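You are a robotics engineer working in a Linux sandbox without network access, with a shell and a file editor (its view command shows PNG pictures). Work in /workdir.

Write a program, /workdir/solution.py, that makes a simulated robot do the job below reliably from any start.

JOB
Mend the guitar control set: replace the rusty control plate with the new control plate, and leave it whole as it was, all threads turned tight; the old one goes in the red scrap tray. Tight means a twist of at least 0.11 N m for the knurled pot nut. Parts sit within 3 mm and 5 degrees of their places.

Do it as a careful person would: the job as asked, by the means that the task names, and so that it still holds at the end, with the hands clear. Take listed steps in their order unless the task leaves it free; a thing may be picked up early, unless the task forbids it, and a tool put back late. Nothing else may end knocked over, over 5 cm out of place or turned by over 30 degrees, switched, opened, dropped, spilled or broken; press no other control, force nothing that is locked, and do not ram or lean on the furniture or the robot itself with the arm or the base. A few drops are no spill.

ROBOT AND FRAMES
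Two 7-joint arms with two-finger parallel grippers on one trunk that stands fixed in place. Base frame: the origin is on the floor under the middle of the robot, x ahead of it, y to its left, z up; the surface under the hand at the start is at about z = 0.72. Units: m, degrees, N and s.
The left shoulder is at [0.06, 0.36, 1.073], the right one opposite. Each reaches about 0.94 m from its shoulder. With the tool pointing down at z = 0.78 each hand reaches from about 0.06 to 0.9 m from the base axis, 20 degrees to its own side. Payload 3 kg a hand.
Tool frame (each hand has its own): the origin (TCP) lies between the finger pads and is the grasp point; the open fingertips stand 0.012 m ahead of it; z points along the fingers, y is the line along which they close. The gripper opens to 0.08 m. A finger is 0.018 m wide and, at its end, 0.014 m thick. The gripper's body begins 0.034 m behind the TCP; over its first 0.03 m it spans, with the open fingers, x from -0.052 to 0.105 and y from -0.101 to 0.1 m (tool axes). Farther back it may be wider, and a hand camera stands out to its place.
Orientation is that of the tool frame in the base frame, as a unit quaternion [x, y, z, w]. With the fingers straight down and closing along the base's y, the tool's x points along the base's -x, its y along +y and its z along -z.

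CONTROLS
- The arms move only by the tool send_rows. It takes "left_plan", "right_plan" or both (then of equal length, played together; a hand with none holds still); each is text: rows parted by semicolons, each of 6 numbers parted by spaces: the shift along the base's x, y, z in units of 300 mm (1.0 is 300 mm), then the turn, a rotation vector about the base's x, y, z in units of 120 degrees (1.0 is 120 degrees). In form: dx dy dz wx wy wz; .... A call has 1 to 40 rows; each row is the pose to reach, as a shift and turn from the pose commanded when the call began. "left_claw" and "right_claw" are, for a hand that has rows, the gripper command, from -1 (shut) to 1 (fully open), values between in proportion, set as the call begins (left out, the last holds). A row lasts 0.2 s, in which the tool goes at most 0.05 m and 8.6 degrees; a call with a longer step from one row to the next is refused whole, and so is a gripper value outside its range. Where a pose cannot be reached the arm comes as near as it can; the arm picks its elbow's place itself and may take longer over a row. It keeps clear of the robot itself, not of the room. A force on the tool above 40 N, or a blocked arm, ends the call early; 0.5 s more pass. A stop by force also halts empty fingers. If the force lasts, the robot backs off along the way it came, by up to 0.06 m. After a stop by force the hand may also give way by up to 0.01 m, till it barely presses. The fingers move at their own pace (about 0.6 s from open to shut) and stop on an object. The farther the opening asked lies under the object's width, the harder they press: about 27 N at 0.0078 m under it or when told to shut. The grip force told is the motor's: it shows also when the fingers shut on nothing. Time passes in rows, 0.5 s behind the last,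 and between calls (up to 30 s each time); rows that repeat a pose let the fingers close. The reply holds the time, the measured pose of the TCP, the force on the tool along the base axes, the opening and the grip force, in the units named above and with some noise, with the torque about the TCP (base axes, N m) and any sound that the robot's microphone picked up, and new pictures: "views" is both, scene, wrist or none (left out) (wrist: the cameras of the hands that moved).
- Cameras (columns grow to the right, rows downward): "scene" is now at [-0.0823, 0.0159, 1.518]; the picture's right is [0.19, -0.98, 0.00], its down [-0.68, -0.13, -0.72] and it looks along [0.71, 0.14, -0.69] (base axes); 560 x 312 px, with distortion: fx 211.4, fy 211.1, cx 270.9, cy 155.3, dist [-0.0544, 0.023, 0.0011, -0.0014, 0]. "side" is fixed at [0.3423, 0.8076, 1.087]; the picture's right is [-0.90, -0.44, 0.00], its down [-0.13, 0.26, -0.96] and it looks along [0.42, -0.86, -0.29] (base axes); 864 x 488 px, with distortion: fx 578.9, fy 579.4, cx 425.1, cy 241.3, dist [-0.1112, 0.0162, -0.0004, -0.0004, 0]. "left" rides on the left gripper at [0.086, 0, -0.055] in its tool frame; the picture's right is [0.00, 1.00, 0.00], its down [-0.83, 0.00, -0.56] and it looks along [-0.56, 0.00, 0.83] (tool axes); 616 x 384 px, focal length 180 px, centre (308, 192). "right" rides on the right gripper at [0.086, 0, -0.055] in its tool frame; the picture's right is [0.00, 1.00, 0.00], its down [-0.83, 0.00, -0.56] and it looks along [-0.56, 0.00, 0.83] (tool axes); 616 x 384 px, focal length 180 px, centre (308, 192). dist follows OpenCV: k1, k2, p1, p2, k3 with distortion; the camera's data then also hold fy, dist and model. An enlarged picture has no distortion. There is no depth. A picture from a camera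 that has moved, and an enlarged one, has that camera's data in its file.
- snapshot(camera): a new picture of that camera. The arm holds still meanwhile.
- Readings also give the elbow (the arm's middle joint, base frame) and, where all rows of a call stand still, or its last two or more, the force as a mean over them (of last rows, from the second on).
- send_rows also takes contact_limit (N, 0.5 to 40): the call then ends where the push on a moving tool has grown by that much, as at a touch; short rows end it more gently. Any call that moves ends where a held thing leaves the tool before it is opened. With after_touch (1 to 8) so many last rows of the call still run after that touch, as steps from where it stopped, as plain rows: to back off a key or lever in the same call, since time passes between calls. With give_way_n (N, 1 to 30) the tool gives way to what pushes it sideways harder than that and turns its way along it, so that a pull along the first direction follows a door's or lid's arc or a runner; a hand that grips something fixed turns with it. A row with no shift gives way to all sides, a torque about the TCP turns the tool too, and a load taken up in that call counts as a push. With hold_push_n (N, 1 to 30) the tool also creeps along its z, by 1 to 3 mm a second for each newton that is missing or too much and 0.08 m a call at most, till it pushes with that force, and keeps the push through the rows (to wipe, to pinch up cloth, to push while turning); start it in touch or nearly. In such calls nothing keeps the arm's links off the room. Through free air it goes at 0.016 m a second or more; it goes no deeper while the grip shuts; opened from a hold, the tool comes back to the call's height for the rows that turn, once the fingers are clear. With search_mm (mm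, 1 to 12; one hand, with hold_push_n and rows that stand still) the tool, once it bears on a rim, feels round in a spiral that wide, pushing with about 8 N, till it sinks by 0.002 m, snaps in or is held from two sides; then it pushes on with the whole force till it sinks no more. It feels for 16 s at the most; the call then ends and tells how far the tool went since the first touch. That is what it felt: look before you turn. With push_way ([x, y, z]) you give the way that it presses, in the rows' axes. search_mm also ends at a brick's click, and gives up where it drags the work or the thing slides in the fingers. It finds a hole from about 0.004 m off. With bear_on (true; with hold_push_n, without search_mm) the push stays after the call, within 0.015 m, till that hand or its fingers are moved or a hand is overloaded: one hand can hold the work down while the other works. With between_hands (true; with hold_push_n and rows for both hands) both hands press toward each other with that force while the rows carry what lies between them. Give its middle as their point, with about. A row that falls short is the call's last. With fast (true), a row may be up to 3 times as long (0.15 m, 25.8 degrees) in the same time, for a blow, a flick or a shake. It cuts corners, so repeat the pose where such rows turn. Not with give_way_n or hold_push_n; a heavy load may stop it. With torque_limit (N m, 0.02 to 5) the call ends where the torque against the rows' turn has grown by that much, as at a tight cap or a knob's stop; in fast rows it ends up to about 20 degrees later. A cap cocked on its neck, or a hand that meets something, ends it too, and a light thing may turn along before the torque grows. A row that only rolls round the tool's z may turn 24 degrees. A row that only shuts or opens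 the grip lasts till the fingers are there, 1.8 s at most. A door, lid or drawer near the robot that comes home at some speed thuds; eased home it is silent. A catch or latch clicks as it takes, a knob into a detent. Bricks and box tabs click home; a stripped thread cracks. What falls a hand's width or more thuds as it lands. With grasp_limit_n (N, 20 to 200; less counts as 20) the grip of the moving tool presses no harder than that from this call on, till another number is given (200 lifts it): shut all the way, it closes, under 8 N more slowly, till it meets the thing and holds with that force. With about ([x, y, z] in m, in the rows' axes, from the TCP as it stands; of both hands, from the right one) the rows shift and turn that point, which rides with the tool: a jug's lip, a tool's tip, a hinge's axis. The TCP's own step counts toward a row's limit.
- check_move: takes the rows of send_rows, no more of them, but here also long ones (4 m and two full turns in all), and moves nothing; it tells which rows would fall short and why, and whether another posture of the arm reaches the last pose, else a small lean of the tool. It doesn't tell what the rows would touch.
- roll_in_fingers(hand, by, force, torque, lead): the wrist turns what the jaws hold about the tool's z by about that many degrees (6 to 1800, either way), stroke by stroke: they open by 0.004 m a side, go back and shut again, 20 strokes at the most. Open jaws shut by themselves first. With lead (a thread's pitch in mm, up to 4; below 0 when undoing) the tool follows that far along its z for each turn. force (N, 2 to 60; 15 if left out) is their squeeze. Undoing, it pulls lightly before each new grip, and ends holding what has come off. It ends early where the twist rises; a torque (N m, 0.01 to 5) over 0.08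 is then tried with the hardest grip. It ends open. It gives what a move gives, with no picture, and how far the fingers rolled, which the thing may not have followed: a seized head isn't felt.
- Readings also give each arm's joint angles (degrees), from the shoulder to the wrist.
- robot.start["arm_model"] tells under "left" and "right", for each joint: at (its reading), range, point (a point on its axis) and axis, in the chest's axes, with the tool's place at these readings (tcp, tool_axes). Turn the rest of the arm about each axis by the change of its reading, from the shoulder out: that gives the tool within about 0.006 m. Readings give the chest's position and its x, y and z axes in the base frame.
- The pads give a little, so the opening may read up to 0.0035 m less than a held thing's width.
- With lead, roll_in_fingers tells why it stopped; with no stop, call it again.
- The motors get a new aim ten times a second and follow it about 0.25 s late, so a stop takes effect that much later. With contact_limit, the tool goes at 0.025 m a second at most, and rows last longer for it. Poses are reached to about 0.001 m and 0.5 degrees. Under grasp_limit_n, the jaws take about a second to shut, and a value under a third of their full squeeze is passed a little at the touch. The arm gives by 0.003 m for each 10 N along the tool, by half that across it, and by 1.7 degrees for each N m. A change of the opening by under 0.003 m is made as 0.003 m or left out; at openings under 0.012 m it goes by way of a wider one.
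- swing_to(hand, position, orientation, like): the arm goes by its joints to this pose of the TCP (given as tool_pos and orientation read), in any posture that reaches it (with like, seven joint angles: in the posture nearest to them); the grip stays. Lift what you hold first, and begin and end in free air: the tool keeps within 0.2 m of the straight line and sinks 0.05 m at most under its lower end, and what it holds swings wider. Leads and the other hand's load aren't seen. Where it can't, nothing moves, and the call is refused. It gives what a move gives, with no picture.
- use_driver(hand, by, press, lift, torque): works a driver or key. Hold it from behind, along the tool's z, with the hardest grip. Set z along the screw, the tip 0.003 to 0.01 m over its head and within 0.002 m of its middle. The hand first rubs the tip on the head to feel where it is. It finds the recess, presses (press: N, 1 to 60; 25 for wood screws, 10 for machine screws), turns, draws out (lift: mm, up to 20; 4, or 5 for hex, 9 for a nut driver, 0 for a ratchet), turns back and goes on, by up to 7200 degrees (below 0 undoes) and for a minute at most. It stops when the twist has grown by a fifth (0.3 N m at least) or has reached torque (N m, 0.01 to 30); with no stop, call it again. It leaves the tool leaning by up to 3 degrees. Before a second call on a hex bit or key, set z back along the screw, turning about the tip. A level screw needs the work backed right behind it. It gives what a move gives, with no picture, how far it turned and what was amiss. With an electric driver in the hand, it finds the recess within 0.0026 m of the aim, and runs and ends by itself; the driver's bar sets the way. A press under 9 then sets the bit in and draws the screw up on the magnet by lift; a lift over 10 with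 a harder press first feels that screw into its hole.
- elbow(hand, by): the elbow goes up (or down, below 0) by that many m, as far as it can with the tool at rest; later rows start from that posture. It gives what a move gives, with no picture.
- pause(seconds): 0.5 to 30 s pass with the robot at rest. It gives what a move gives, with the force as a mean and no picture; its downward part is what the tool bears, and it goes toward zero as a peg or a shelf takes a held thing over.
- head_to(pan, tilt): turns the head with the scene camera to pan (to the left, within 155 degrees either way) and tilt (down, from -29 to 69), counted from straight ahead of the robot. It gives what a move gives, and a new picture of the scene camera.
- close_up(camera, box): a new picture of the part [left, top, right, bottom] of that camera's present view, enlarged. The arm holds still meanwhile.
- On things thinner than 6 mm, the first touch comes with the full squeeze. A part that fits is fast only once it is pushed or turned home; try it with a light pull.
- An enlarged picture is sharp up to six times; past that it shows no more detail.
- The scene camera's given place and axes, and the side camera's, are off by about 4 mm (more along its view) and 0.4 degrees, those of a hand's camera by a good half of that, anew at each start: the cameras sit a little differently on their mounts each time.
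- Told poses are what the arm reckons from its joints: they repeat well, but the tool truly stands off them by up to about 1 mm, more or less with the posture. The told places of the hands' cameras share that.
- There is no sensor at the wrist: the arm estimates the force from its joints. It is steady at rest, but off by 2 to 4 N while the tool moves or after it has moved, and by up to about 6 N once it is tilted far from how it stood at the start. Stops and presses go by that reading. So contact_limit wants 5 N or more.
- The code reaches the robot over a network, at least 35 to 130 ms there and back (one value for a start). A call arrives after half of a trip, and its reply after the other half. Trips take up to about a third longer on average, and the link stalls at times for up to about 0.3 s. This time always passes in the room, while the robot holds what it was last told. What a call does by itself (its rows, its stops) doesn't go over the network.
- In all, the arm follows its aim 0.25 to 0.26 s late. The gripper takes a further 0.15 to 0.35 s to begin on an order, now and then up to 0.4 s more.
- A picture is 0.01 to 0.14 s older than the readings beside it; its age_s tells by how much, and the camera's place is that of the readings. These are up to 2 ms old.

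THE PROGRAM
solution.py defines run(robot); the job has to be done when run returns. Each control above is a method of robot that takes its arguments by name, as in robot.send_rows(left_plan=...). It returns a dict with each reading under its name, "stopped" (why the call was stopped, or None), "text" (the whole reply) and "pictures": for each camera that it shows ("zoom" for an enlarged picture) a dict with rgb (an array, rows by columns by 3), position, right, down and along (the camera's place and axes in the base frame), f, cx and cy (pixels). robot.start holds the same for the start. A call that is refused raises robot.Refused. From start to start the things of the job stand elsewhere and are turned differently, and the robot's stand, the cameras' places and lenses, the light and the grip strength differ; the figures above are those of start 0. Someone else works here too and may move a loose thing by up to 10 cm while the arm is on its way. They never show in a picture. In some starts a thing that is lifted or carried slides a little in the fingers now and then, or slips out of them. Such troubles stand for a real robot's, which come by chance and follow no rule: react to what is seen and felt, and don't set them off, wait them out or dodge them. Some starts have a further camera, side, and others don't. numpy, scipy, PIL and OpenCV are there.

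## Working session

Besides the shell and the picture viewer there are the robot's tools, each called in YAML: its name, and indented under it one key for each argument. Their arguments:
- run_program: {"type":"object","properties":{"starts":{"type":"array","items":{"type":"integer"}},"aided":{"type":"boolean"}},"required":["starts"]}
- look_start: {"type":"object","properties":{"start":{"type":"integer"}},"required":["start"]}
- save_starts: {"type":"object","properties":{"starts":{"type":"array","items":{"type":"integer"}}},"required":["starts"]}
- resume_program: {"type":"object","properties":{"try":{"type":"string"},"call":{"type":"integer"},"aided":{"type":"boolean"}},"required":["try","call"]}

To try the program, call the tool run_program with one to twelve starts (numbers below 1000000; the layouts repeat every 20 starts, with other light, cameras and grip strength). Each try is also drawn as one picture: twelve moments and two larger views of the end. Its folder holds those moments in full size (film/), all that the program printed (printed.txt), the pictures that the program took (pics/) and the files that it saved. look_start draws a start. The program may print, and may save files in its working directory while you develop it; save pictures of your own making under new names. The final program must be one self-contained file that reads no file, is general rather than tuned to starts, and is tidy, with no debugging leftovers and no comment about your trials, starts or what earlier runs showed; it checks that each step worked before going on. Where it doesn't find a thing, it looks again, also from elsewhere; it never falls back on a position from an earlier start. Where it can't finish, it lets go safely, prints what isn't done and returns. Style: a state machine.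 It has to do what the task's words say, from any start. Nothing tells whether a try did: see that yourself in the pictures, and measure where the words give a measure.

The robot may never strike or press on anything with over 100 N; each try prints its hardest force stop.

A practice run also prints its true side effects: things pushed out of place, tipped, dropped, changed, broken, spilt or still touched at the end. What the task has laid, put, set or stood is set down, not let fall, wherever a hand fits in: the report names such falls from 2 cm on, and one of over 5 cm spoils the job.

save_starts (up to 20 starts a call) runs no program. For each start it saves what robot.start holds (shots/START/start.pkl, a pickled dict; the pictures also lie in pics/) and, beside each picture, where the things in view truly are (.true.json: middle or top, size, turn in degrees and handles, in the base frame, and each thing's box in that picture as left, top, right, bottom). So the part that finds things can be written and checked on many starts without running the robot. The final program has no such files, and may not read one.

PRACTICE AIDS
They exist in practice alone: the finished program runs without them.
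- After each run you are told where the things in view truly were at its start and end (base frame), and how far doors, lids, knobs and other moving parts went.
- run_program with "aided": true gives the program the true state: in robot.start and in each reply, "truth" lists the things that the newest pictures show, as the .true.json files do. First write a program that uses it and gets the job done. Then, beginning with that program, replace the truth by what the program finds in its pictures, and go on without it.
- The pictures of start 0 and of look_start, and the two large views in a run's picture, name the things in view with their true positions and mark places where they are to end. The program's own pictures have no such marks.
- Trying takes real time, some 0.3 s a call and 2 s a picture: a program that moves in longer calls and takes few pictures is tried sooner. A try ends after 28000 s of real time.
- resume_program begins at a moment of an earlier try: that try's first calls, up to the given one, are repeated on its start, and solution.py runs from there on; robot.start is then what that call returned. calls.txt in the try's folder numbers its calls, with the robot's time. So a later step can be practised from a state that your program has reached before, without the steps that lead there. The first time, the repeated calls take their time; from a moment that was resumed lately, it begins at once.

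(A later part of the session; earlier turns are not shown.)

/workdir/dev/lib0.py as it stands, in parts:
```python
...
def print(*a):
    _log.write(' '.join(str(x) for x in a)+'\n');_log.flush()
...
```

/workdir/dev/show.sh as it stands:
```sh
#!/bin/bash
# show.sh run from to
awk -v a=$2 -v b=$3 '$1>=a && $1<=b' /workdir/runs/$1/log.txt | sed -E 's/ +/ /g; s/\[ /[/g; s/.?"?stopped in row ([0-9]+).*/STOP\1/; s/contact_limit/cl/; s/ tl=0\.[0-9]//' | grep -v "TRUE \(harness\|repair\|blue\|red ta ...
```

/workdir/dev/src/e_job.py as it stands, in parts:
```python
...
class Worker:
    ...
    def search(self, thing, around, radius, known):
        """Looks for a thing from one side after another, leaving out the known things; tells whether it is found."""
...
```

run_program:
  starts: [0,1,6]
  aided: true

```text
start 0: the program ran to its end; ended at 1103 s after 663 calls; force stops 0; side effects: none; picture: runs/026_start0/film.png
truly, at the start (base frame, m): new control plate middle [0.695, 0.315, 0.739], turned -90.0 degrees; knurled pot nut middle [0.735, 0.116, 0.775], turned -90.0 degrees; knurled control knob middle [0.735, 0.116, 0.79], turned -90.0 degrees; knurled pot nut middle [0.735, 0.062, 0.775], turned -90.0 degrees; knurled control knob middle [0.735, 0.062, 0.79], turned -90.0 degrees; rusty control plate middle [0.735, 0.12, 0.771], turned -90.0 degrees; scrap tray top [0.745, -0.08, 0.733], turned -90.0 degrees; red scrap tray middle [0.745, -0.08, 0.74], turned -90.0 degrees
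truly, at the end (base frame, m): new control plate middle [0.735, 0.119, 0.771], turned -91.0 degrees; knurled pot nut middle [0.735, 0.114, 0.775], turned 139.0 degrees; knurled control knob middle [0.735, 0.114, 0.79], turned -89.0 degrees; knurled pot nut middle [0.734, 0.06, 0.775], turned 131.0 degrees; knurled control knob middle [0.734, 0.06, 0.79], turned -88.0 degrees; rusty control plate middle [0.744, -0.082, 0.734], turned -180.0 degrees; scrap tray top [0.745, -0.08, 0.733], turned -90.0 degrees
! 427 tighten_nut the outer nut does not get tight
The new plate is on, the nuts are tight, the knobs are fast and the rusty plate is in the tray.
calls 663 t 1102.9 cpu 14

start 1: the program ran to its end; ended at 914 s after 544 calls; force stops 0; side effects: none; picture: runs/026_start1/film.png
truly, at the start (base frame, m): new control plate middle [0.645, 0.115, 0.739], turned -90.0 degrees; knurled pot nut middle [0.685, -0.084, 0.775], turned -90.0 degrees; knurled control knob middle [0.685, -0.084, 0.79], turned -90.0 degrees; knurled pot nut middle [0.685, -0.138, 0.775], turned -90.0 degrees; knurled control knob middle [0.685, -0.138, 0.79], turned -90.0 degrees; rusty control plate middle [0.685, -0.08, 0.771], turned -90.0 degrees; scrap tray top [0.695, -0.28, 0.733], turned -90.0 degrees; red scrap tray middle [0.695, -0.28, 0.74], turned -90.0 degrees; harness holder middle [0.685, -0.08, 0.761], turned -90.0 degrees; repair parts board middle [0.695, -0.08, 0.729], turned -90.0 degrees
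truly, at the end (base frame, m): new control plate middle [0.685, -0.08, 0.771], turned -90.0 degrees; knurled pot nut middle [0.685, -0.084, 0.775], turned -119.0 degrees; knurled control knob middle [0.685, -0.084, 0.79], turned -87.0 degrees; knurled pot nut middle [0.685, -0.138, 0.775], turned 131.0 degrees; knurled control knob middle [0.685, -0.138, 0.79], turned -89.0 degrees; rusty control plate middle [0.693, -0.28, 0.734], turned -180.0 degrees; scrap tray top [0.695, -0.28, 0.733], turned -90.0 degrees; red scrap tray middle [0.695, -0.28, 0.74], turned -90.0 degrees
! 366 pick_up the middle nut is not where it was
The new plate is on, the nuts are tight, the knobs are fast and the rusty plate is in the tray.
calls 544 t 914.1 cpu 14

start 6: the program ran to its end; ended at 1133 s after 689 calls; force stops 0; side effects: none; picture: runs/026_start6/film.png
truly, at the start (base frame, m): new control plate middle [0.695, 0.215, 0.739], turned -90.0 degrees; knurled pot nut middle [0.735, 0.016, 0.775], turned -90.0 degrees; knurled control knob middle [0.735, 0.016, 0.79], turned -90.0 degrees; knurled pot nut middle [0.735, -0.038, 0.775], turned -90.0 degrees; knurled control knob middle [0.735, -0.038, 0.79], turned -90.0 degrees; rusty control plate middle [0.735, 0.02, 0.771], turned -90.0 degrees; scrap tray top [0.745, -0.18, 0.733], turned -90.0 degrees; red scrap tray middle [0.745, -0.18, 0.74], turned -90.0 degrees; harness holder middle [0.735, 0.02, 0.761], turned -90.0 degrees; repair parts board middle [0.745, 0.02, 0.729], turned -90.0 degrees; blue flannel middle [0.88, -0.401, 0.737], its own corners [[0.85, -0.328, 0.721], [0.806, -0.429, 0.722], [0.903, -0.497, 0.727], [0.954, -0.321, 0.723]], 30% lying open
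truly, at the end (base frame, m): new control plate middle [0.735, 0.018, 0.771], turned -90.0 degrees; knurled pot nut middle [0.735, 0.015, 0.775], turned -116.0 degrees; knurled control knob middle [0.735, 0.015, 0.79], turned -92.0 degrees; knurled pot nut middle [0.735, -0.039, 0.775], turned -133.0 degrees; knurled control knob middle [0.735, -0.039, 0.79], turned -91.0 degrees; rusty control plate middle [0.739, -0.18, 0.734], turned 180.0 degrees; scrap tray top [0.745, -0.18, 0.733], turned -90.0 degrees
! 440 tighten_nut the outer nut does not get tight
! 671 fit_knob the middle knob does not go onto its shaft
The new plate is on, the nuts are tight, the knobs are fast and the rusty plate is in the tray.
calls 689 t 1132.6 cpu 15
```

```bash
cd /workdir/dev; grep -n "==\|SETBACK" ../runs/026_start0/log.txt | awk '{$1="";print}' | tr '\n' ';' | cut -c1-2500; echo; ./show.sh 026_start0 310 430 150 | grep -v "TRUE" | awk '{print}' | head -130
```

```text
 0 0.0 == survey; 16 25.6 == find scrap tray; 23 40.2 == find new plate; 29 51.6 == pull_knob outer knob; 39 68.0 == park outer knob; 48 82.3 == pull_knob middle knob; 57 95.5 == park middle knob; 67 111.0 == undo_nut outer nut; 133 223.2 == park outer nut; 143 241.3 == undo_nut middle nut; 207 350.8 == park middle nut; 216 366.0 == pick_up rusty plate; 225 384.8 == scrap_plate rusty plate; 236 399.6 == pick_up new plate; 249 421.5 == fit_plate new plate; 268 446.1 == pick_up outer nut; 280 465.5 == start_nut outer nut; 289 481.2 == tighten_nut outer nut; 427 711.9 !! SETBACK tighten_nut the outer nut does not get tight; 427 711.9 == recover outer nut; 429 715.1 == tighten_nut outer nut; 493 824.9 == pick_up middle nut; 506 844.5 == start_nut middle nut; 517 862.8 == tighten_nut middle nut; 606 1009.4 == pick_up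 outer knob; 618 1027.4 == fit_knob outer knob; 624 1039.5 == press_knob outer knob; 631 1051.4 == pick_up middle knob; 642 1067.8 == fit_knob middle knob; 650 1082.3 == press_knob middle knob; 659 1096.6 == inspect;

 310 517.2 l 1 [0. 0. 2. 0. 0. 0.] -> [735.4 62.1 785.7] h=-213.2 w=14.3 g=26.8 F=[-0.4, -1.7, -3.4] Mz=0.02 
 311 518.1 l 1 [0. 0. -2. 0. 0. 0.] -> [735.5 62.1 785.7] h=-213.0 w=14.3 g=27.5 F=[0.6, -0.9, 0.4] Mz=0.01 
 312 519.3 l 1 [0. 0. 0. 0. 0. 0.] o=24 -> [735.6 62.1 785.8] h=-212.9 w=24.3 g=0.0 F=[1.7, -0.5, 0.4] Mz=0.02 
 313 522.4 l 12 [0. 0. 0. 0. 0. 270.1] -> [736.4 62.7 785.3] h=57.6 w=24.3 g=0.1 F=[1.5, 1.2, 0.4] Mz=-0.11 
 314 523.7 l 3 [-0.7 -0.7 0.7 0.3 0.2 -0.4] -> [735.4 61.2 786.5] h=56.7 w=24.3 g=0.0 F=[1.1, 0.9, 0.6] Mz=-0.06 
 315 524.9 l 3 [0.3 0.8 -0.5 -0.2 0. 0.5] -> [735.7 61.5 786. ] h=57.2 w=24.3 g=0.0 F=[1.1, 1.4, 0.7] Mz=-0.02 
 316 526.1 l 1 [0. 0. 0. 0. 0. 0.] o=0 {'grasp_limit_n': 36} -> [735.8 61.5 786. ] h=57.2 w=14.3 g=27.1 F=[1.5, 1.1, 0.5] Mz=-0.01 
 317 529.1 l 12 [0. 0. -0.6 0. 0. -270. ] -> [735.8 61.8 785.4] h=-213.0 w=14.3 g=27.4 F=[-0.3, 0.3, 0.9] Mz=-0.12 
 318 530.3 l 1 [0. 0. 0. 0. 0. 0.] o=24 -> [735.8 61.8 785.5] h=-213.0 w=24.3 g=0.0 F=[0.5, 0.0, 0.7] Mz=-0.13 
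 319 533.4 l 12 [0. 0. 0. 0. 0. 270.2] -> [735.8 62. 784.8] h=57.6 w=24.3 g=0.1 F=[0.9, 0.5, 0.6] Mz=0.01 
 320 534.6 l 3 [-0.1 -0. 1.2 0.1 -0.2 -0.4] -> [735.8 62.1 786.4] h=56.6 w=24.3 g=0.0 F=[-0.2, 0.2, -0.4] Mz=0.01 
 321 535.8 l 1 [0. 0. 0. 0. 0. 0.] o=0 {'grasp_limit_n': 36} -> [735.9 62.1 786.3] h=56.6 w=14.3 g=26.9 F=[0.1, -0.3, -0.5] Mz=0.0 
 322 538.8 l 12 [0. 0. -0.6 0. 0. -270. ] -> [734.9 61.9 786. ] h=-213.6 w=14.3 g=26.7 F=[-2.3, -0.5, 1.2] Mz=-0.12 
 323 540.0 l 1 [0. 0. 0. 0. 0. 0.] o=24 -> [736. 62.1 785.9] h=-213.1 w=24.3 g=0.2 F=[0.8, 0.3, 0.8] Mz=-0.08 
 324 543.0 l 12 [0. 0. 0. 0. 0. 270.3] -> [735.2 62. 786.2] h=57.6 w=24.3 g=0.1 F=[0.6, 0.4, 0.6] Mz=-0.03 
 325 544.2 l 1 [0. 0. 0. 0. 0. 0.] o=0 {'grasp_limit_n': 36} -> [735.1 61.6 786.3] h=57.3 w=14.0 g=26.8 F=[0.3, 0.7, 0.8] Mz=0.02 
 326 547.3 l 12 [0. 0. -0.6 0. 0. -270. ] -> [735.1 61.8 785.7] h=-212.9 w=14.0 g=27.1 F=[1.1, 0.5, 1.6] Mz=0.0 
 327 548.5 l 1 [0. 0. 0. 0. 0. 0.] o=24 -> [735.1 61.7 785.7] h=-212.9 w=24.1 g=0.2 F=[1.4, 0.6, 1.0] Mz=0.01 
 328 551.5 l 12 [0. 0. 0. 0. 0. 270.1] -> [735.7 62.1 786. ] h=57.4 w=24.1 g=0.0 F=[0.1, 1.3, 0.9] Mz=-0.06 
 329 552.9 l 1 [0. 0. 0. 0. 0. 0.] o=0 {'grasp_limit_n': 36} -> [735.3 62.1 785.6] h=57.1 w=14.3 g=27.1 F=[-0.3, 1.5, 1.0] Mz=0.0 
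 330 555.9 l 12 [0. 0. -0.6 0. 0. -270. ] -> [734.7 62. 785. ] h=-213.4 w=14.0 g=27.5 F=[-3.0, 1.5, 1.7] Mz=0.11 
 331 557.1 l 1 [0. 0. 0. 0. 0. 0.] o=24 -> [735.7 61.9 784.7] h=-212.8 w=24.1 g=0.1 F=[0.0, 1.5, 1.0] Mz=0.13 
 332 560.2 l 12 [0. 0. 0. 0. 0. 270.] -> [735.6 61.9 784.6] h=57.5 w=24.1 g=0.1 F=[1.5, 0.4, 1.4] Mz=0.05 
 333 561.4 l 3 [0.1 0.1 1.4 -0. 0.3 -0.3] -> [735.3 62. 786.1] h=56.7 w=24.1 g=0.1 F=[1.4, 0.3, 0.2] Mz=0.06 
 334 562.6 l 1 [0. 0. 0. 0. 0. 0.] o=0 {'grasp_limit_n': 36} -> [735.2 62. 786. ] h=56.7 w=14.0 g=27.6 F=[1.0, 0.5, 0.1] Mz=0.06 
 335 565.6 l 12 [0. 0. -0.6 0. 0. -270. ] -> [735. 62. 785.4] h=-213.5 w=14.0 g=26.7 F=[-1.4, -0.2, 0.4] Mz=0.03 
 336 566.9 l 1 [0. 0. 0. 0. 0. 0.] o=24 -> [735.6 62.3 785.4] h=-213.1 w=24.1 g=0.0 F=[0.8, 0.6, 0.3] Mz=-0.1 
 337 569.9 l 12 [0. 0. 0. 0. 0. 270.3] -> [735.7 62.4 785.3] h=57.7 w=24.1 g=0.0 F=[0.2, 0.0, -0.4] Mz=-0.17 
 338 571.1 l 3 [-0. -0.4 0.7 0.1 -0.4 -0.5] -> [735.7 61.7 786.5] h=56.7 w=24.1 g=0.0 F=[0.6, 0.0, -0.1] Mz=-0.04 
 339 572.3 l 3 [-0. 0.3 -0.5 -0. 0.3 0.5] -> [735.7 61.9 785.3] h=57.2 w=24.1 g=0.0 F=[1.0, -0.1, 0.6] Mz=-0.09 
 340 573.5 l 1 [0. 0. 0. 0. 0. 0.] o=0 {'grasp_limit_n': 36} -> [735.6 62. 785.4] h=57.2 w=14.0 g=27.0 F=[0.6, 0.3, 0.6] Mz=-0.07 
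 341 576.6 l 12 [0. 0. -0.6 0. 0. -270. ] -> [735.2 62. 785.6] h=-212.6 w=14.8 g=27.1 F=[0.5, -0.7, 1.5] Mz=0.18 
 342 577.8 l 1 [0. 0. 0. 0. 0. 0.] o=24 -> [735.2 62. 785.6] h=-212.6 w=24.8 g=0.1 F=[0.3, 0.2, 1.4] Mz=0.09 
 343 580.9 l 12 [0. 0. 0. 0. 0. 269.8] -> [735.5 62.2 784.8] h=57.3 w=24.7 g=0.1 F=[0.9, 0.5, -0.8] Mz=0.05 
 344 582.1 l 3 [0.2 -0.2 0.8 0.1 -0.1 -0.1] -> [735.3 62.2 785.3] h=57.0 w=24.8 g=0.1 F=[1.5, 0.5, -0.5] Mz=0.04 
 345 583.3 l 3 [0.4 -0.2 0.3 0.1 -0.1 0.2] -> [736.3 62.2 786.2] h=57.0 w=24.8 g=0.1 F=[1.2, 0.2, -1.0] Mz=0.03 
 346 584.6 l 1 [0. 0. 0. 0. 0. 0.] o=0 {'grasp_limit_n': 36} -> [735.8 61.6 786.1] h=57.0 w=14.8 g=26.8 F=[-0.1, 0.8, -0.4] Mz=0.09 
 347 586.2 l 5 [0. 0. -0.2 0. 0. -100. ] -> [735.9 61.4 786.2] h=-43.2 w=15.0 g=27.8 F=[0.7, -0.4, 0.1] Mz=-0.03 
 348 587.4 l 1 [0. 0. 0. 0. 0. 0.] o=24 -> [735.9 61.4 786.2] h=-43.1 w=25.0 g=0.1 F=[0.4, 0.6, 0.1] Mz=-0.01 
 349 589.0 l 5 [0. 0. 0. 0. 0. 100.3] -> [736. 61.6 786.1] h=57.6 w=25.0 g=0.1 F=[-0.4, 0.6, 0.9] Mz=0.07 
 350 590.2 l 3 [-0.3 0.4 -0.5 0.1 0.3 -0.4] -> [736.2 62.2 785.3] h=57.1 w=25.0 g=0.1 F=[0.1, 0.3, 1.3] Mz=-0.05 
 351 591.5 l 3 [-0.5 -0.2 0.3 -0.4 -0.4 0.1] -> [735.1 61.8 786.3] h=57.1 w=25.0 g=0.0 F=[-0.5, 0.3, 0.4] Mz=0.02 
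 352 592.7 l 1 [0. 0. 0. 0. 0. 0.] o=0 {'grasp_limit_n': 36} -> [735.3 61.6 786.3] h=57.1 w=14.7 g=27.0 F=[0.0, -0.3, 0.6] Mz=0.04 
 353 594.3 l 5 [0. 0. -0.2 0. 0. -108. ] -> [735.2 61.5 785.9] h=-51.2 w=14.7 g=27.2 F=[1.6, -0.6, 1.3] Mz=-0.25 
 354 595.5 l 1 [0. 0. 0. 0. 0. 0.] o=24 -> [735.2 61.5 785.9] h=-51.1 w=24.7 g=0.1 F=[1.2, -0.6, 0.9] Mz=-0.14 
 355 597.2 l 5 [0. 0. 0. 0. 0. 108.3] -> [735.3 61.8 785.7] h=57.8 w=24.7 g=0.0 F=[0.9, -1.1, 0.3] Mz=-0.03 
 356 598.4 l 1 [0. 0. 0. 0. 0. 0.] o=0 {'grasp_limit_n': 36} -> [734.9 61.3 785.5] h=57.1 w=14.7 g=26.9 F=[0.8, 0.0, 1.0] Mz=-0.03 
 357 600.2 l 6 [0. 0. -0.3 0. 0. -116. ] -> [735. 61.7 785.6] h=-59.3 w=14.2 g=27.3 F=[1.3, 0.7, 0.4] Mz=-0.02 
 358 601.4 l 1 [0. 0. 0. 0. 0. 0.] o=24 -> [735. 61.6 785.6] h=-58.7 w=24.2 g=0.0 F=[0.6, 0.7, 0.5] Mz=0.08 
 359 603.2 l 6 [0. 0. 0. 0. 0. 115.9] -> [735.4 62.4 785.6] h=57.6 w=24.2 g=0.0 F=[1.6, 1.4, 0.7] Mz=-0.06 
 360 604.4 l 1 [0. 0. 0. 0. 0. 0.] o=0 {'grasp_limit_n': 36} -> [735.3 61.9 785.6] h=57.3 w=14.7 g=27.1 F=[0.9, 1.2, 0.1] Mz=0.04 
 361 606.2 l 6 [0. 0. -0.3 0. 0. -124. ] -> [735.3 61.4 785.3] h=-66.9 w=14.0 g=26.8 F=[0.9, 0.6, 1.0] Mz=0.07 
 362 607.5 l 1 [0. 0. 0. 0. 0. 0.] o=24 -> [735.3 61.3 785.3] h=-66.9 w=24.1 g=0.0 F=[0.7, 0.9, 0.9] Mz=0.02 
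 363 609.5 l 6 [0. 0. 0. 0. 0. 124.1] -> [735.8 62.2 784.6] h=57.2 w=24.1 g=0.0 F=[0.6, -0.4, 0.9] Mz=0.04 
 364 610.7 l 3 [-0.1 -0.2 1.1 -0.1 0.1 -0. ] -> [735.7 61.9 786. ] h=57.1 w=24.1 g=0.0 F=[0.7, -0.6, 0.0] Mz=0.04 
 365 611.9 l 1 [0. 0. 0. 0. 0. 0.] o=0 {'grasp_limit_n': 36} -> [735.5 62. 786.1] h=57.2 w=14.7 g=26.4 F=[0.7, -0.6, -0.2] Mz=0.03 
 366 613.7 l 6 [0. 0. -0.3 0. 0. -132. ] -> [735.3 62. 786.3] h=-74.8 w=14.6 g=27.2 F=[1.5, 1.3, 0.8] Mz=0.07 
 367 615.3 l 1 [0. 0. 0. 0. 0. 0.] o=24 -> [735.2 61.9 786.3] h=-74.8 w=24.4 g=0.2 F=[0.7, 1.8, 0.5] Mz=0.0 
 368 617.2 l 6 [0. 0. 0. 0. 0. 132.] -> [734.4 61.4 785.8] h=57.5 w=24.4 g=0.1 F=[-0.2, -0.3, 0.4] Mz=-0.08 
 369 618.4 l 3 [1.3 0.6 -0.1 0.1 0.2 -0.3] -> [736.6 62.6 785.6] h=56.7 w=24.4 g=0.0 F=[0.3, 0.3, 0.7] Mz=-0.03 
 370 619.6 l 3 [-0.9 -0.6 0.1 0.1 0.2 0.5] -> [735.6 62.3 785.4] h=57.2 w=24.4 g=0.0 F=[0.5, 1.0, 0.8] Mz=-0.04 
 371 620.8 l 1 [0. 0. 0. 0. 0. 0.] o=0 {'grasp_limit_n': 36} -> [736. 61.3 785.6] h=57.2 w=14.7 g=26.9 F=[0.0, 1.3, 0.6] Mz=0.0 
 372 622.9 l 7 [0. 0. -0.3 0. 0. -140. ] -> [735.8 61.4 785.9] h=-82.5 w=15.0 g=26.7 F=[1.3, -0.1, 0.6] Mz=0.15 
 373 624.1 l 1 [0. 0. 0. 0. 0. 0.] o=24 -> [735.8 61.4 785.8] h=-82.6 w=25.0 g=0.0 F=[0.1, 0.2, 0.6] Mz=0.03 
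 374 626.2 l 7 [0. 0. 0. 0. 0. 139.8] -> [736. 61.2 785.2] h=57.2 w=25.0 g=0.0 F=[-0.2, 2.0, 1.4] Mz=-0.14 
 375 627.4 l 3 [-0.3 0.8 0.5 -0.1 0.1 -0. ] -> [735.8 62.3 786.1] h=57.1 w=25.0 g=0.0 F=[0.5, 1.5, 0.5] Mz=-0.05 
 376 628.6 l 3 [-0.1 -0.3 -0.4 -0. -0.4 0.1] -> [735.6 62.2 786.2] h=57.1 w=25.0 g=0.0 F=[1.0, 1.9, 0.5] Mz=-0.07 
 377 629.9 l 1 [0. 0. 0. 0. 0. 0.] o=0 {'grasp_limit_n': 36} -> [735.6 62.1 785.7] h=57.1 w=14.7 g=26.9 F=[0.0, 2.0, 1.5] Mz=-0.1 
 378 631.9 l 7 [0. 0. -0.3 0. 0. -148. ] -> [735.2 62.4 785.7] h=-91.1 w=15.0 g=27.0 F=[0.0, 1.1, 1.1] Mz=0.05 
 379 632.9 l 1 [0. 0. 0. 0. 0. 0.] o=24 -> [735.2 62.4 785.6] h=-90.9 w=25.0 g=0.1 F=[0.4, -0.1, 0.2] Mz=0.0 
 380 635.1 l 7 [0. 0. 0. 0. 0. 148.1] -> [735.5 62.2 785.4] h=57.2 w=25.0 g=0.2 F=[1.5, 0.2, 1.6] Mz=0.05 
 381 636.3 l 1 [0. 0. 0. 0. 0. 0.] o=0 {'grasp_limit_n': 36} -> [735.6 62.3 785.7] h=57.2 w=14.7 g=26.7 F=[1.0, 0.4, 1.6] Mz=0.07 
 382 638.3 l 7 [0. 0. -0.3 0. 0. -156. ] -> [735.3 62.8 785.6] h=-98.9 w=14.6 g=26.6 F=[-1.0, 0.9, 1.1] Mz=-0.1 
 383 639.3 l 1 [0. 0. 0. 0. 0. 0.] o=24 -> [735.2 62.2 784.7] h=-98.9 w=24.6 g=0.0 F=[-1.4, 0.5, 0.9] Mz=0.01 
 384 641.5 l 7 [0. 0. 0. 0. 0. 156.1] -> [735.1 62.5 784.8] h=57.9 w=24.6 g=0.1 F=[0.6, 0.3, 0.6] Mz=-0.05 
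 385 642.7 l 3 [0.6 -0.5 1. 0.3 0. -0.7] -> [735.4 62. 786. ] h=57.0 w=24.6 g=0.0 F=[0.5, 1.0, 0.2] Mz=0.01 
 386 643.9 l 1 [0. 0. 0. 0. 0. 0.] o=0 {'grasp_limit_n': 36} -> [735.4 61.5 786. ] h=56.5 w=14.7 g=26.9 F=[-1.4, 1.5, 0.2] Mz=0.02 
 387 646.1 l 8 [0. 0. -0.4 0. 0. -164. ] -> [735.4 60.8 785.9] h=-107.6 w=14.0 g=27.0 F=[-1.6, 0.4, 1.3] Mz=-0.08 
 388 647.1 l 1 [0. 0. 0. 0. 0. 0.] o=24 -> [735.6 61.6 785.6] h=-107.1 w=24.1 g=0.2 F=[1.1, 0.6, 1.0] Mz=0.0 
 389 649.4 l 8 [0. 0. 0. 0. 0. 164.3] -> [735.8 61.9 786. ] h=57.2 w=24.1 g=0.0 F=[-0.5, 0.4, -0.4] Mz=0.08 
 390 650.5 l 1 [0. 0. 0. 0. 0. 0.] o=0 {'grasp_limit_n': 36} -> [735.7 62.1 785.1] h=57.1 w=14.7 g=27.1 F=[-2.0, 1.1, -0.4] Mz=0.08 
 391 652.8 l 8 [0. 0. -0.4 0. 0. -172. ] -> [735.3 61.5 785.8] h=-114.8 w=14.2 g=27.0 F=[-1.1, -0.5, 2.3] Mz=-0.02 
 392 654.0 l 1 [0. 0. 0. 0. 0. 0.] o=24 -> [735.6 61.4 784.5] h=-115.0 w=24.1 g=0.0 F=[0.2, 1.1, 1.0] Mz=0.02 
 393 656.2 l 8 [0. 0. 0. 0. 0. 172.2] -> [735.9 61.7 785.1] h=57.8 w=24.1 g=0.0 F=[0.6, 1.8, 1.3] Mz=-0.01 
 394 657.4 l 3 [-0.2 0.3 0.7 -0.1 -0.1 -0.6] -> [735.9 61.8 785.5] h=56.6 w=24.1 g=0.2 F=[0.4, 0.8, 1.5] Mz=0.07 
 395 658.6 l 1 [0. 0. 0. 0. 0. 0.] o=0 {'grasp_limit_n': 36} -> [735.8 61.8 785.5] h=56.6 w=14.7 g=27.3 F=[0.9, 0.8, 1.7] Mz=0.06 
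 396 660.9 l 8 [0. 0. -0.4 0. 0. -180. ] -> [735.6 61.4 786.1] h=-123.5 w=14.7 g=27.0 F=[1.6, 1.1, 1.0] Mz=-0.07 
 397 662.1 l 1 [0. 0. 0. 0. 0. 0.] o=24 -> [735.6 61.4 786. ] h=-123.4 w=24.7 g=0.0 F=[1.5, 1.7, 0.6] Mz=-0.06 
 398 664.3 l 8 [0. 0. 0. 0. 0. 180.6] -> [736. 62.4 785.8] h=57.5 w=24.7 g=0.1 F=[-0.2, 0.1, 0.2] Mz=-0.04 
 399 665.6 l 3 [-0.3 -0.4 0. 0.1 0.2 -0.3] -> [734.9 61.9 785.8] h=57.1 w=24.7 g=0.0 F=[0.2, 0.2, 0.6] Mz=-0.03 
 400 666.8 l 3 [0.8 0.1 0. -0.4 0. 0.1] -> [735.9 61.1 785.9] h=57.1 w=24.7 g=0.0 F=[-0.4, 0.9, 0.8] Mz=-0.02 
 401 668.0 l 1 [0. 0. 0. 0. 0. 0.] o=0 {'grasp_limit_n': 36} -> [735.8 61.2 786. ] h=57.1 w=14.6 g=27.1 F=[-0.7, 0.8, 0.8] Mz=0.0 
 402 670.5 l 9 [0. 0. -0.4 0. 0. -188. ] -> [735.7 61.1 785.6] h=-131.1 w=15.0 g=27.4 F=[-0.3, 0.7, 0.9] Mz=-0.02 
 403 671.7 l 1 [0. 0. 0. 0. 0. 0.] o=24 -> [735.7 61.1 785.6] h=-131.1 w=25.0 g=0.0 F=[0.2, 1.0, 0.9] Mz=-0.04 
 404 674.1 l 9 [0. 0. 0. 0. 0. 188.3] -> [735.8 61.6 785.4] h=57.5 w=25.0 g=0.0 F=[0.7, 0.3, 0.5] Mz=-0.11 
 405 675.4 l 3 [-0.1 0.4 0.4 0.3 0.2 -0.3] -> [736. 61.8 785.1] h=57.1 w=25.0 g=0.0 F=[0.6, 1.0, 1.0] Mz=-0.12 
 406 676.6 l 3 [-0.3 0.2 0.7 -0.1 -0.5 0.1] -> [735.8 61.7 786.4] h=57.1 w=25.0 g=0.0 F=[0.9, 1.2, 0.6] Mz=-0.07 
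 407 678.0 l 1 [0. 0. 0. 0. 0. 0.] o=0 {'grasp_limit_n': 36} -> [735.8 61.6 786.3] h=57.1 w=14.6 g=27.0 F=[1.5, 0.8, 0.3] Mz=-0.05 
 408 680.7 l 9 [0. 0. -0.4 0. 0. -196. ] -> [736.5 62.5 786.2] h=-139.0 w=15.0 g=27.4 F=[3.6, -0.3, 0.5] Mz=0.05 
 409 681.9 l 1 [0. 0. 0. 0. 0. 0.] o=24 -> [735.4 62.3 786.3] h=-139.0 w=24.8 g=0.1 F=[0.5, 0.8, 0.4] Mz=0.0 
 410 684.5 l 9 [0. 0. 0. 0. 0. 196.2] -> [735.9 62. 786.3] h=57.4 w=24.8 g=0.1 F=[-0.3, -0.2, -0.2] Mz=0.01 
 411 685.8 l 3 [-0.2 -0. -0.4 -0.1 0.1 -0.2] -> [735.2 61.9 785.4] h=57.1 w=24.8 g=0.0 F=[-0.2, -0.2, 0.3] Mz=-0.09 
 412 687.0 l 3 [0.5 0.1 0.5 -0.1 0.1 0.1] -> [736. 62.4 786.2] h=57.1 w=24.8 g=0.0 F=[-0.3, -0.1, 0.0] Mz=-0.04 
 413 688.2 l 1 [0. 0. 0. 0. 0. 0.] o=0 {'grasp_limit_n': 36} -> [736. 62.5 786.2] h=57.2 w=14.6 g=27.3 F=[-0.8, 0.1, 0.2] Mz=-0.03 
 414 690.6 l 9 [0. 0. -0.5 0. 0. -204. ] -> [736.7 62.3 786. ] h=-147.1 w=14.6 g=27.0 F=[1.9, 2.4, 2.9] Mz=-0.04 
 415 691.6 l 1 [0. 0. 0. 0. 0. 0.] o=24 -> [735.9 62.1 785.5] h=-147.1 w=24.4 g=0.2 F=[0.3, 0.7, 1.3] Mz=0.02 
 416 694.1 l 9 [0. 0. 0. 0. 0. 204.3] -> [736.2 63.2 785.1] h=57.8 w=24.4 g=0.0 F=[-0.1, 0.1, 1.9] Mz=-0.04 
 417 695.3 l 3 [-0.5 -1.2 0.8 0. -0.3 -0.6] -> [735.3 61.2 786.2] h=56.8 w=24.4 g=0.0 F=[0.9, 0.5, 0.7] Mz=0.13 
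 418 696.5 l 3 [0.4 0.8 -0.3 -0.2 0.3 0.4] -> [736.4 61.7 786.1] h=57.2 w=24.4 g=0.1 F=[0.7, 0.4, 0.8] Mz=0.15 
 419 697.7 l 1 [0. 0. 0. 0. 0. 0.] o=0 {'grasp_limit_n': 36} -> [736.1 61.9 786.2] h=57.2 w=14.6 g=27.0 F=[1.0, 0.1, 1.2] Mz=0.15 
 420 700.4 l 10 [0. 0. -0.5 0. 0. -212. ] -> [735.9 61.4 786. ] h=-154.9 w=14.0 g=26.3 F=[0.7, 0.4, 0.9] Mz=0.0 
 421 701.6 l 1 [0. 0. 0. 0. 0. 0.] o=24 -> [735.6 61.6 785.5] h=-154.9 w=24.1 g=0.0 F=[-0.2, 1.1, 0.2] Mz=-0.03 
 422 704.3 l 10 [0. 0. 0. 0. 0. 212.1] -> [735.7 62.4 785.1] h=58.0 w=24.1 g=0.1 F=[0.1, 0.9, 0.6] Mz=0.05 
 423 705.5 l 3 [-0. -0.4 0.8 0. -0.3 -0.8] -> [735.8 61.5 786.1] h=56.5 w=24.1 g=0.1 F=[0.1, 0.8, 0.8] Mz=0.06 
 424 706.7 l 3 [-0.1 0.5 -0.2 0.4 0.2 0.7] -> [735.8 61.5 786. ] h=57.0 w=24.1 g=0.0 F=[-0.1, 0.6, 0.7] Mz=0.08 
 425 707.9 l 1 [0. 0. 0. 0. 0. 0.] o=0 {'grasp_limit_n': 36} -> [735.8 61.5 786.1] h=57.6 w=14.6 g=27.1 F=[-0.4, 0.3, 0.8] Mz=0.09 
 426 710.7 l 10 [0. 0. -0.5 0. 0. -220. ] -> [735.6 61.5 786. ] h=-162.8 w=14.2 g=27.2 F=[2.0, -0.3, 0.7] Mz=0.16 
 427 711.9 l 1 [0. 0. 0. 0. 0. 0.] o=24 -> [735.5 61.7 785.8] h=-162.8 w=24.1 g=0.0 F=[0.8, 2.4, 0.3] Mz=0.08 
 427 711.9 !! SETBACK tighten_nut the outer nut does not get tight
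 427 711.9 == recover outer nut
 428 712.7 l 1 [0. 0. 0. 0. 0. 0.] -> [735.5 61.6 785.9] h=-162.8 w=24.1 g=0.1 F=[0.7, 2.1, 0.3] Mz=0.08 
 429 715.1 l 9 [0. 0. 40.1 0. 0. 0. ] -> [736.3 62.4 825.7] h=-162.8 w=24.1 g=0.2 F=[-0.4, 0.3, -0.7] Mz=-0.03 
 429 715.1 == tighten_nut outer nut
 430 716.0 l 1 [0. 0. 0. 0. 0. 0.] o=24 -> [736.2 62.3 825.4] h=-162.8 w=24.1 g=0.1 F=[-0.2, 0.5, -0.7] Mz=-0.03 
```

```bash
cd /workdir/dev; cat > tw.py <<'E'
import sys,re,glob
for d in sorted(glob.glob('/workdir/runs/'+sys.argv[1]+'*')):
    L=[l for l in open(d+'/log.txt') if 'TRUE' not in l];st='';out=[];w0=0;g=0
    print(d.split('/')[-1],end='')
    for i,l in enumerate(L):
        if '==' in l:
            st=l.split('==')[1].strip()
            if st.startswith('tighten'): print('\n  ',st[12:],end=': ')
        if not st.startswith('tighten'): continue
        m=re.search(r'(-[\d.]+) *\] +->.* w=([\d.]+) g=([\d.]+).*Mz=([-\d.]+)',l)
        if m and float(m[3])>10 and float(m[1])<-20 and i+1<len(L):
            n=re.search(r'o=\d.* w=([\d.]+) g=([\d.]+).*Mz=([-\d.]+)',L[i+1]);p=re.search(r' w=([\d.]+) g=([\d.]+)',L[i-1])
            if n: print(f"{-float(m[1]):.0f}:{p and p[1]}>{m[2]}:{100*(float(m[4])-float(n[3])):.0f}",end=' ');g=m[3]
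    print(' grip',g)
E
python3 tw.py 026; ls ../runs | tail -12; cat src/old/e_job.py | grep -n -A32 "def tighten"
```

```text
026_start0
   outer nut: 270:14.3>14.3:-2 270:14.3>14.3:1 270:14.3>14.3:-4 270:14.0>14.0:-1 270:14.3>14.0:-2 270:14.0>14.0:13 270:14.0>14.8:9 100:14.8>15.0:-2 108:14.7>14.7:-11 116:14.7>14.2:-10 124:14.7>14.0:5 132:14.7>14.6:7 140:14.7>15.0:12 148:14.7>15.0:5 156:14.7>14.6:-11 164:14.7>14.0:-8 172:14.7>14.2:-4 180:14.7>14.7:-1 188:14.6>15.0:2 196:14.6>15.0:5 204:14.6>14.6:-6 212:14.6>14.0:3 220:14.6>14.2:8 
   outer nut: 270:14.4>14.6:15 270:14.4>14.4:12 270:14.4>14.4:15 270:14.4>14.4:10 270:14.3>14.3:12 270:14.3>14.3:10 270:14.3>14.2:9 100:14.2>14.8:14 
   middle nut: 270:14.3>14.3:1 270:14.3>14.3:-1 270:14.3>14.3:-3 270:14.0>14.0:-1 270:14.0>14.0:-1 270:14.0>14.0:2 270:13.9>14.6:5 100:14.6>15.0:4 108:14.6>14.8:-2 116:14.6>14.3:-9 124:14.6>14.0:6 132:14.6>14.3:14  grip 27.3
026_start1
   outer nut: 270:14.0>14.0:-7 270:14.2>14.2:-1 270:14.2>14.2:-12 270:14.2>14.2:-5 270:13.9>13.9:-3 270:13.9>13.9:17 270:13.9>14.2:24 100:14.2>14.8:5 108:14.2>14.8:-1 116:14.2>14.8:16 
   middle nut: 270:14.0>14.0:2 270:14.2>14.2:2 270:14.2>14.2:1 270:14.2>14.2:24 270:13.9>13.9:2 270:13.9>13.9:-2 270:13.9>14.2:10 100:14.2>14.8:11 108:14.2>14.8:5 116:14.0>14.6:-10 124:14.0>14.0:-8 132:14.0>14.0:10 140:14.0>14.6:29  grip 35.3
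026_start6
   outer nut: 270:14.3>14.3:-1 270:14.3>14.3:1 270:14.3>14.3:3 270:13.9>13.9:1 270:13.9>13.9:-1 270:13.9>13.9:6 270:13.9>15.0:-1 100:15.0>15.0:-2 108:15.0>14.6:8 116:15.0>14.3:5 124:15.0>14.3:9 132:15.0>15.0:9 140:15.0>15.0:3 148:15.0>15.0:11 156:15.0>14.6:-17 164:15.0>13.9:-4 172:15.0>14.3:10 180:15.0>15.0:3 188:15.0>15.0:6 196:14.6>15.0:5 204:14.6>15.0:-3 212:14.6>15.0:-1 220:14.6>15.0:4 
   outer nut: 270:14.6>14.6:-6 270:14.6>14.6:-5 270:14.3>14.6:-16 270:14.6>14.6:-4 270:14.6>14.6:-18 270:14.6>14.6:-13 270:14.6>14.6:-9 100:14.6>14.3:15 
   middle nut: 270:14.3>14.3:-1 270:14.3>14.3:1 270:14.3>14.3:-1 270:14.3>14.3:9 270:13.9>13.9:0 270:13.9>13.9:3 270:13.9>15.0:-5 100:15.0>15.0:-5 108:15.0>15.0:2 116:15.0>14.3:-11 124:15.0>14.3:-7 132:15.0>14.3:-9 140:14.3>14.3:17  grip 23.2
019_start9
020_start6
021_start9
022_start6
023_start6
024_start9
025_start0
025_start1
025_start6
026_start0
026_start1
026_start6cat: src/old/e_job.py: No such file or directory
```

```bash
cd /workdir; ls runs | tr '\n' ' '; grep -l "roll_in_fingers" runs/*/calls.txt | tr '\n' ' '; grep -h "roll_in_fingers" runs/*/calls.txt | head -20; grep -rh -i "rolled\|twist" runs/*/printed.txt runs/*/log.txt | grep -v "Mz=" | cut -c1-330 | head -20; ls dev/src/old
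```

```text
002_start0 003_start2 004_start2 005_start2 006_start2 007_start2 008_start2 009_start2 010_start2 011_start2 012_start2 013_start13 013_start17 013_start5 014_start2 014_start4 015_start2 015_start4 016_start4 017_start2 018_start2 019_start0 019_start1 019_start10 019_start11 019_start3 019_start5 019_start6 019_start7 019_start8 019_start9 020_start6 021_start9 022_start6 023_start6 024_start9 025_start0 025_start1 025_start6 026_start0 026_start1 026_start6 runs/004_start2/calls.txt runs/008_start2/calls.txt runs/020_start6/calls.txt 26 88.5 s roll_in_fingers
29 147.5 s roll_in_fingers
32 206.3 s roll_in_fingers
87 139.9 s roll_in_fingers
89 169.7 s roll_in_fingers
91 199.4 s roll_in_fingers
437 742.8 s roll_in_fingers
441 766.3 s roll_in_fingers
[roll] t=88.5 p=[ 0.5838 -0.0878  0.7874] rv=[   0.4   -0.5 -179.5] F=[-0.8, -2.1, -2.3] M=[0.31, -0.02, -0.04] w=0.025 g=0.0 stop=None ['fingers rolled: -720.0', 'strokes: 5']
[roll] t=147.5 p=[ 0.583  -0.0879  0.7897] rv=[   0.7   -0.9 -179.4] F=[-1.0, -1.0, -3.5] M=[0.21, -0.22, -0.09] w=0.025 g=0.0 stop=None ['fingers rolled: -720.0', 'strokes: 5']
[roll] t=206.3 p=[ 0.583  -0.0878  0.7926] rv=[   1.8   -0.7 -179.6] F=[-1.8, -2.0, -1.4] M=[0.06, -0.18, -0.15] w=0.025 g=0.0 stop=None ['fingers rolled: -720.0', 'strokes: 5']
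[roll] t=139.9 p=[ 0.5851 -0.0889  0.7847] rv=[ -0.1   0.  -92.6] F=[-1.2, -0.9, -1.7] M=[0.11, -0.07, -0.08] w=0.024 g=0.0 stop=the twist at the wrist rose to the torque asked for ['fingers rolled: 65.0', 'strokes: 3', 'stopped: the twist at the wrist rose to the torque asked for']
[roll] t=169.7 p=[ 0.5852 -0.0883  0.7855] rv=[ -0.1   0.1 -32.6] F=[-1.0, -1.9, -2.7] M=[0.35, 0.04, -0.1] w=0.0238 g=0.1 stop=None ['fingers rolled: 300.0', 'strokes: 3']
[roll] t=199.4 p=[ 0.5845 -0.0886  0.7858] rv=[ 0.2  0.  27.8] F=[-1.5, -0.6, -0.8] M=[0.07, -0.14, -0.13] w=0.0247 g=0.1 stop=None ['fingers rolled: 300.0', 'strokes: 3']
  31  742.8 tool_pos: [0.7339, 0.0166, 0.7857] | right_orientation: [1.0, 0.01, 0.003, -0.001] | right_force: [-0.3, -0.2, -1.9] | right_mean force: [-0.39, -0.27, -1.81] | right_moment: [0.05, -0.05, -0.05] | right_width: 0.0248 | right_grip_force: 0.2 | right_joint angles: [14.5, 66.5, 24.9, 60.1, -27.0, 58.3, -141.3] | right_
  35  766.3 ght_tool_pos: [0.7337, 0.0164, 0.7858] | right_orientation: [1.0, 0.013, 0.0, -0.003] | right_force: [-0.3, 1.6, -2.2] | right_mean force: [-0.52, 1.32, -2.08] | right_moment: [-0.15, -0.19, -0.05] | right_width: 0.0248 | right_grip_force: 0.1 | right_joint angles: [14.6, 66.5, 24.7, 60.0, -26.4, 58.3, -142.0] | righ
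a_head.py
b_vision.py
c_arm.py
d_job.py
x1.py
x2.py
z_hooks.py
```

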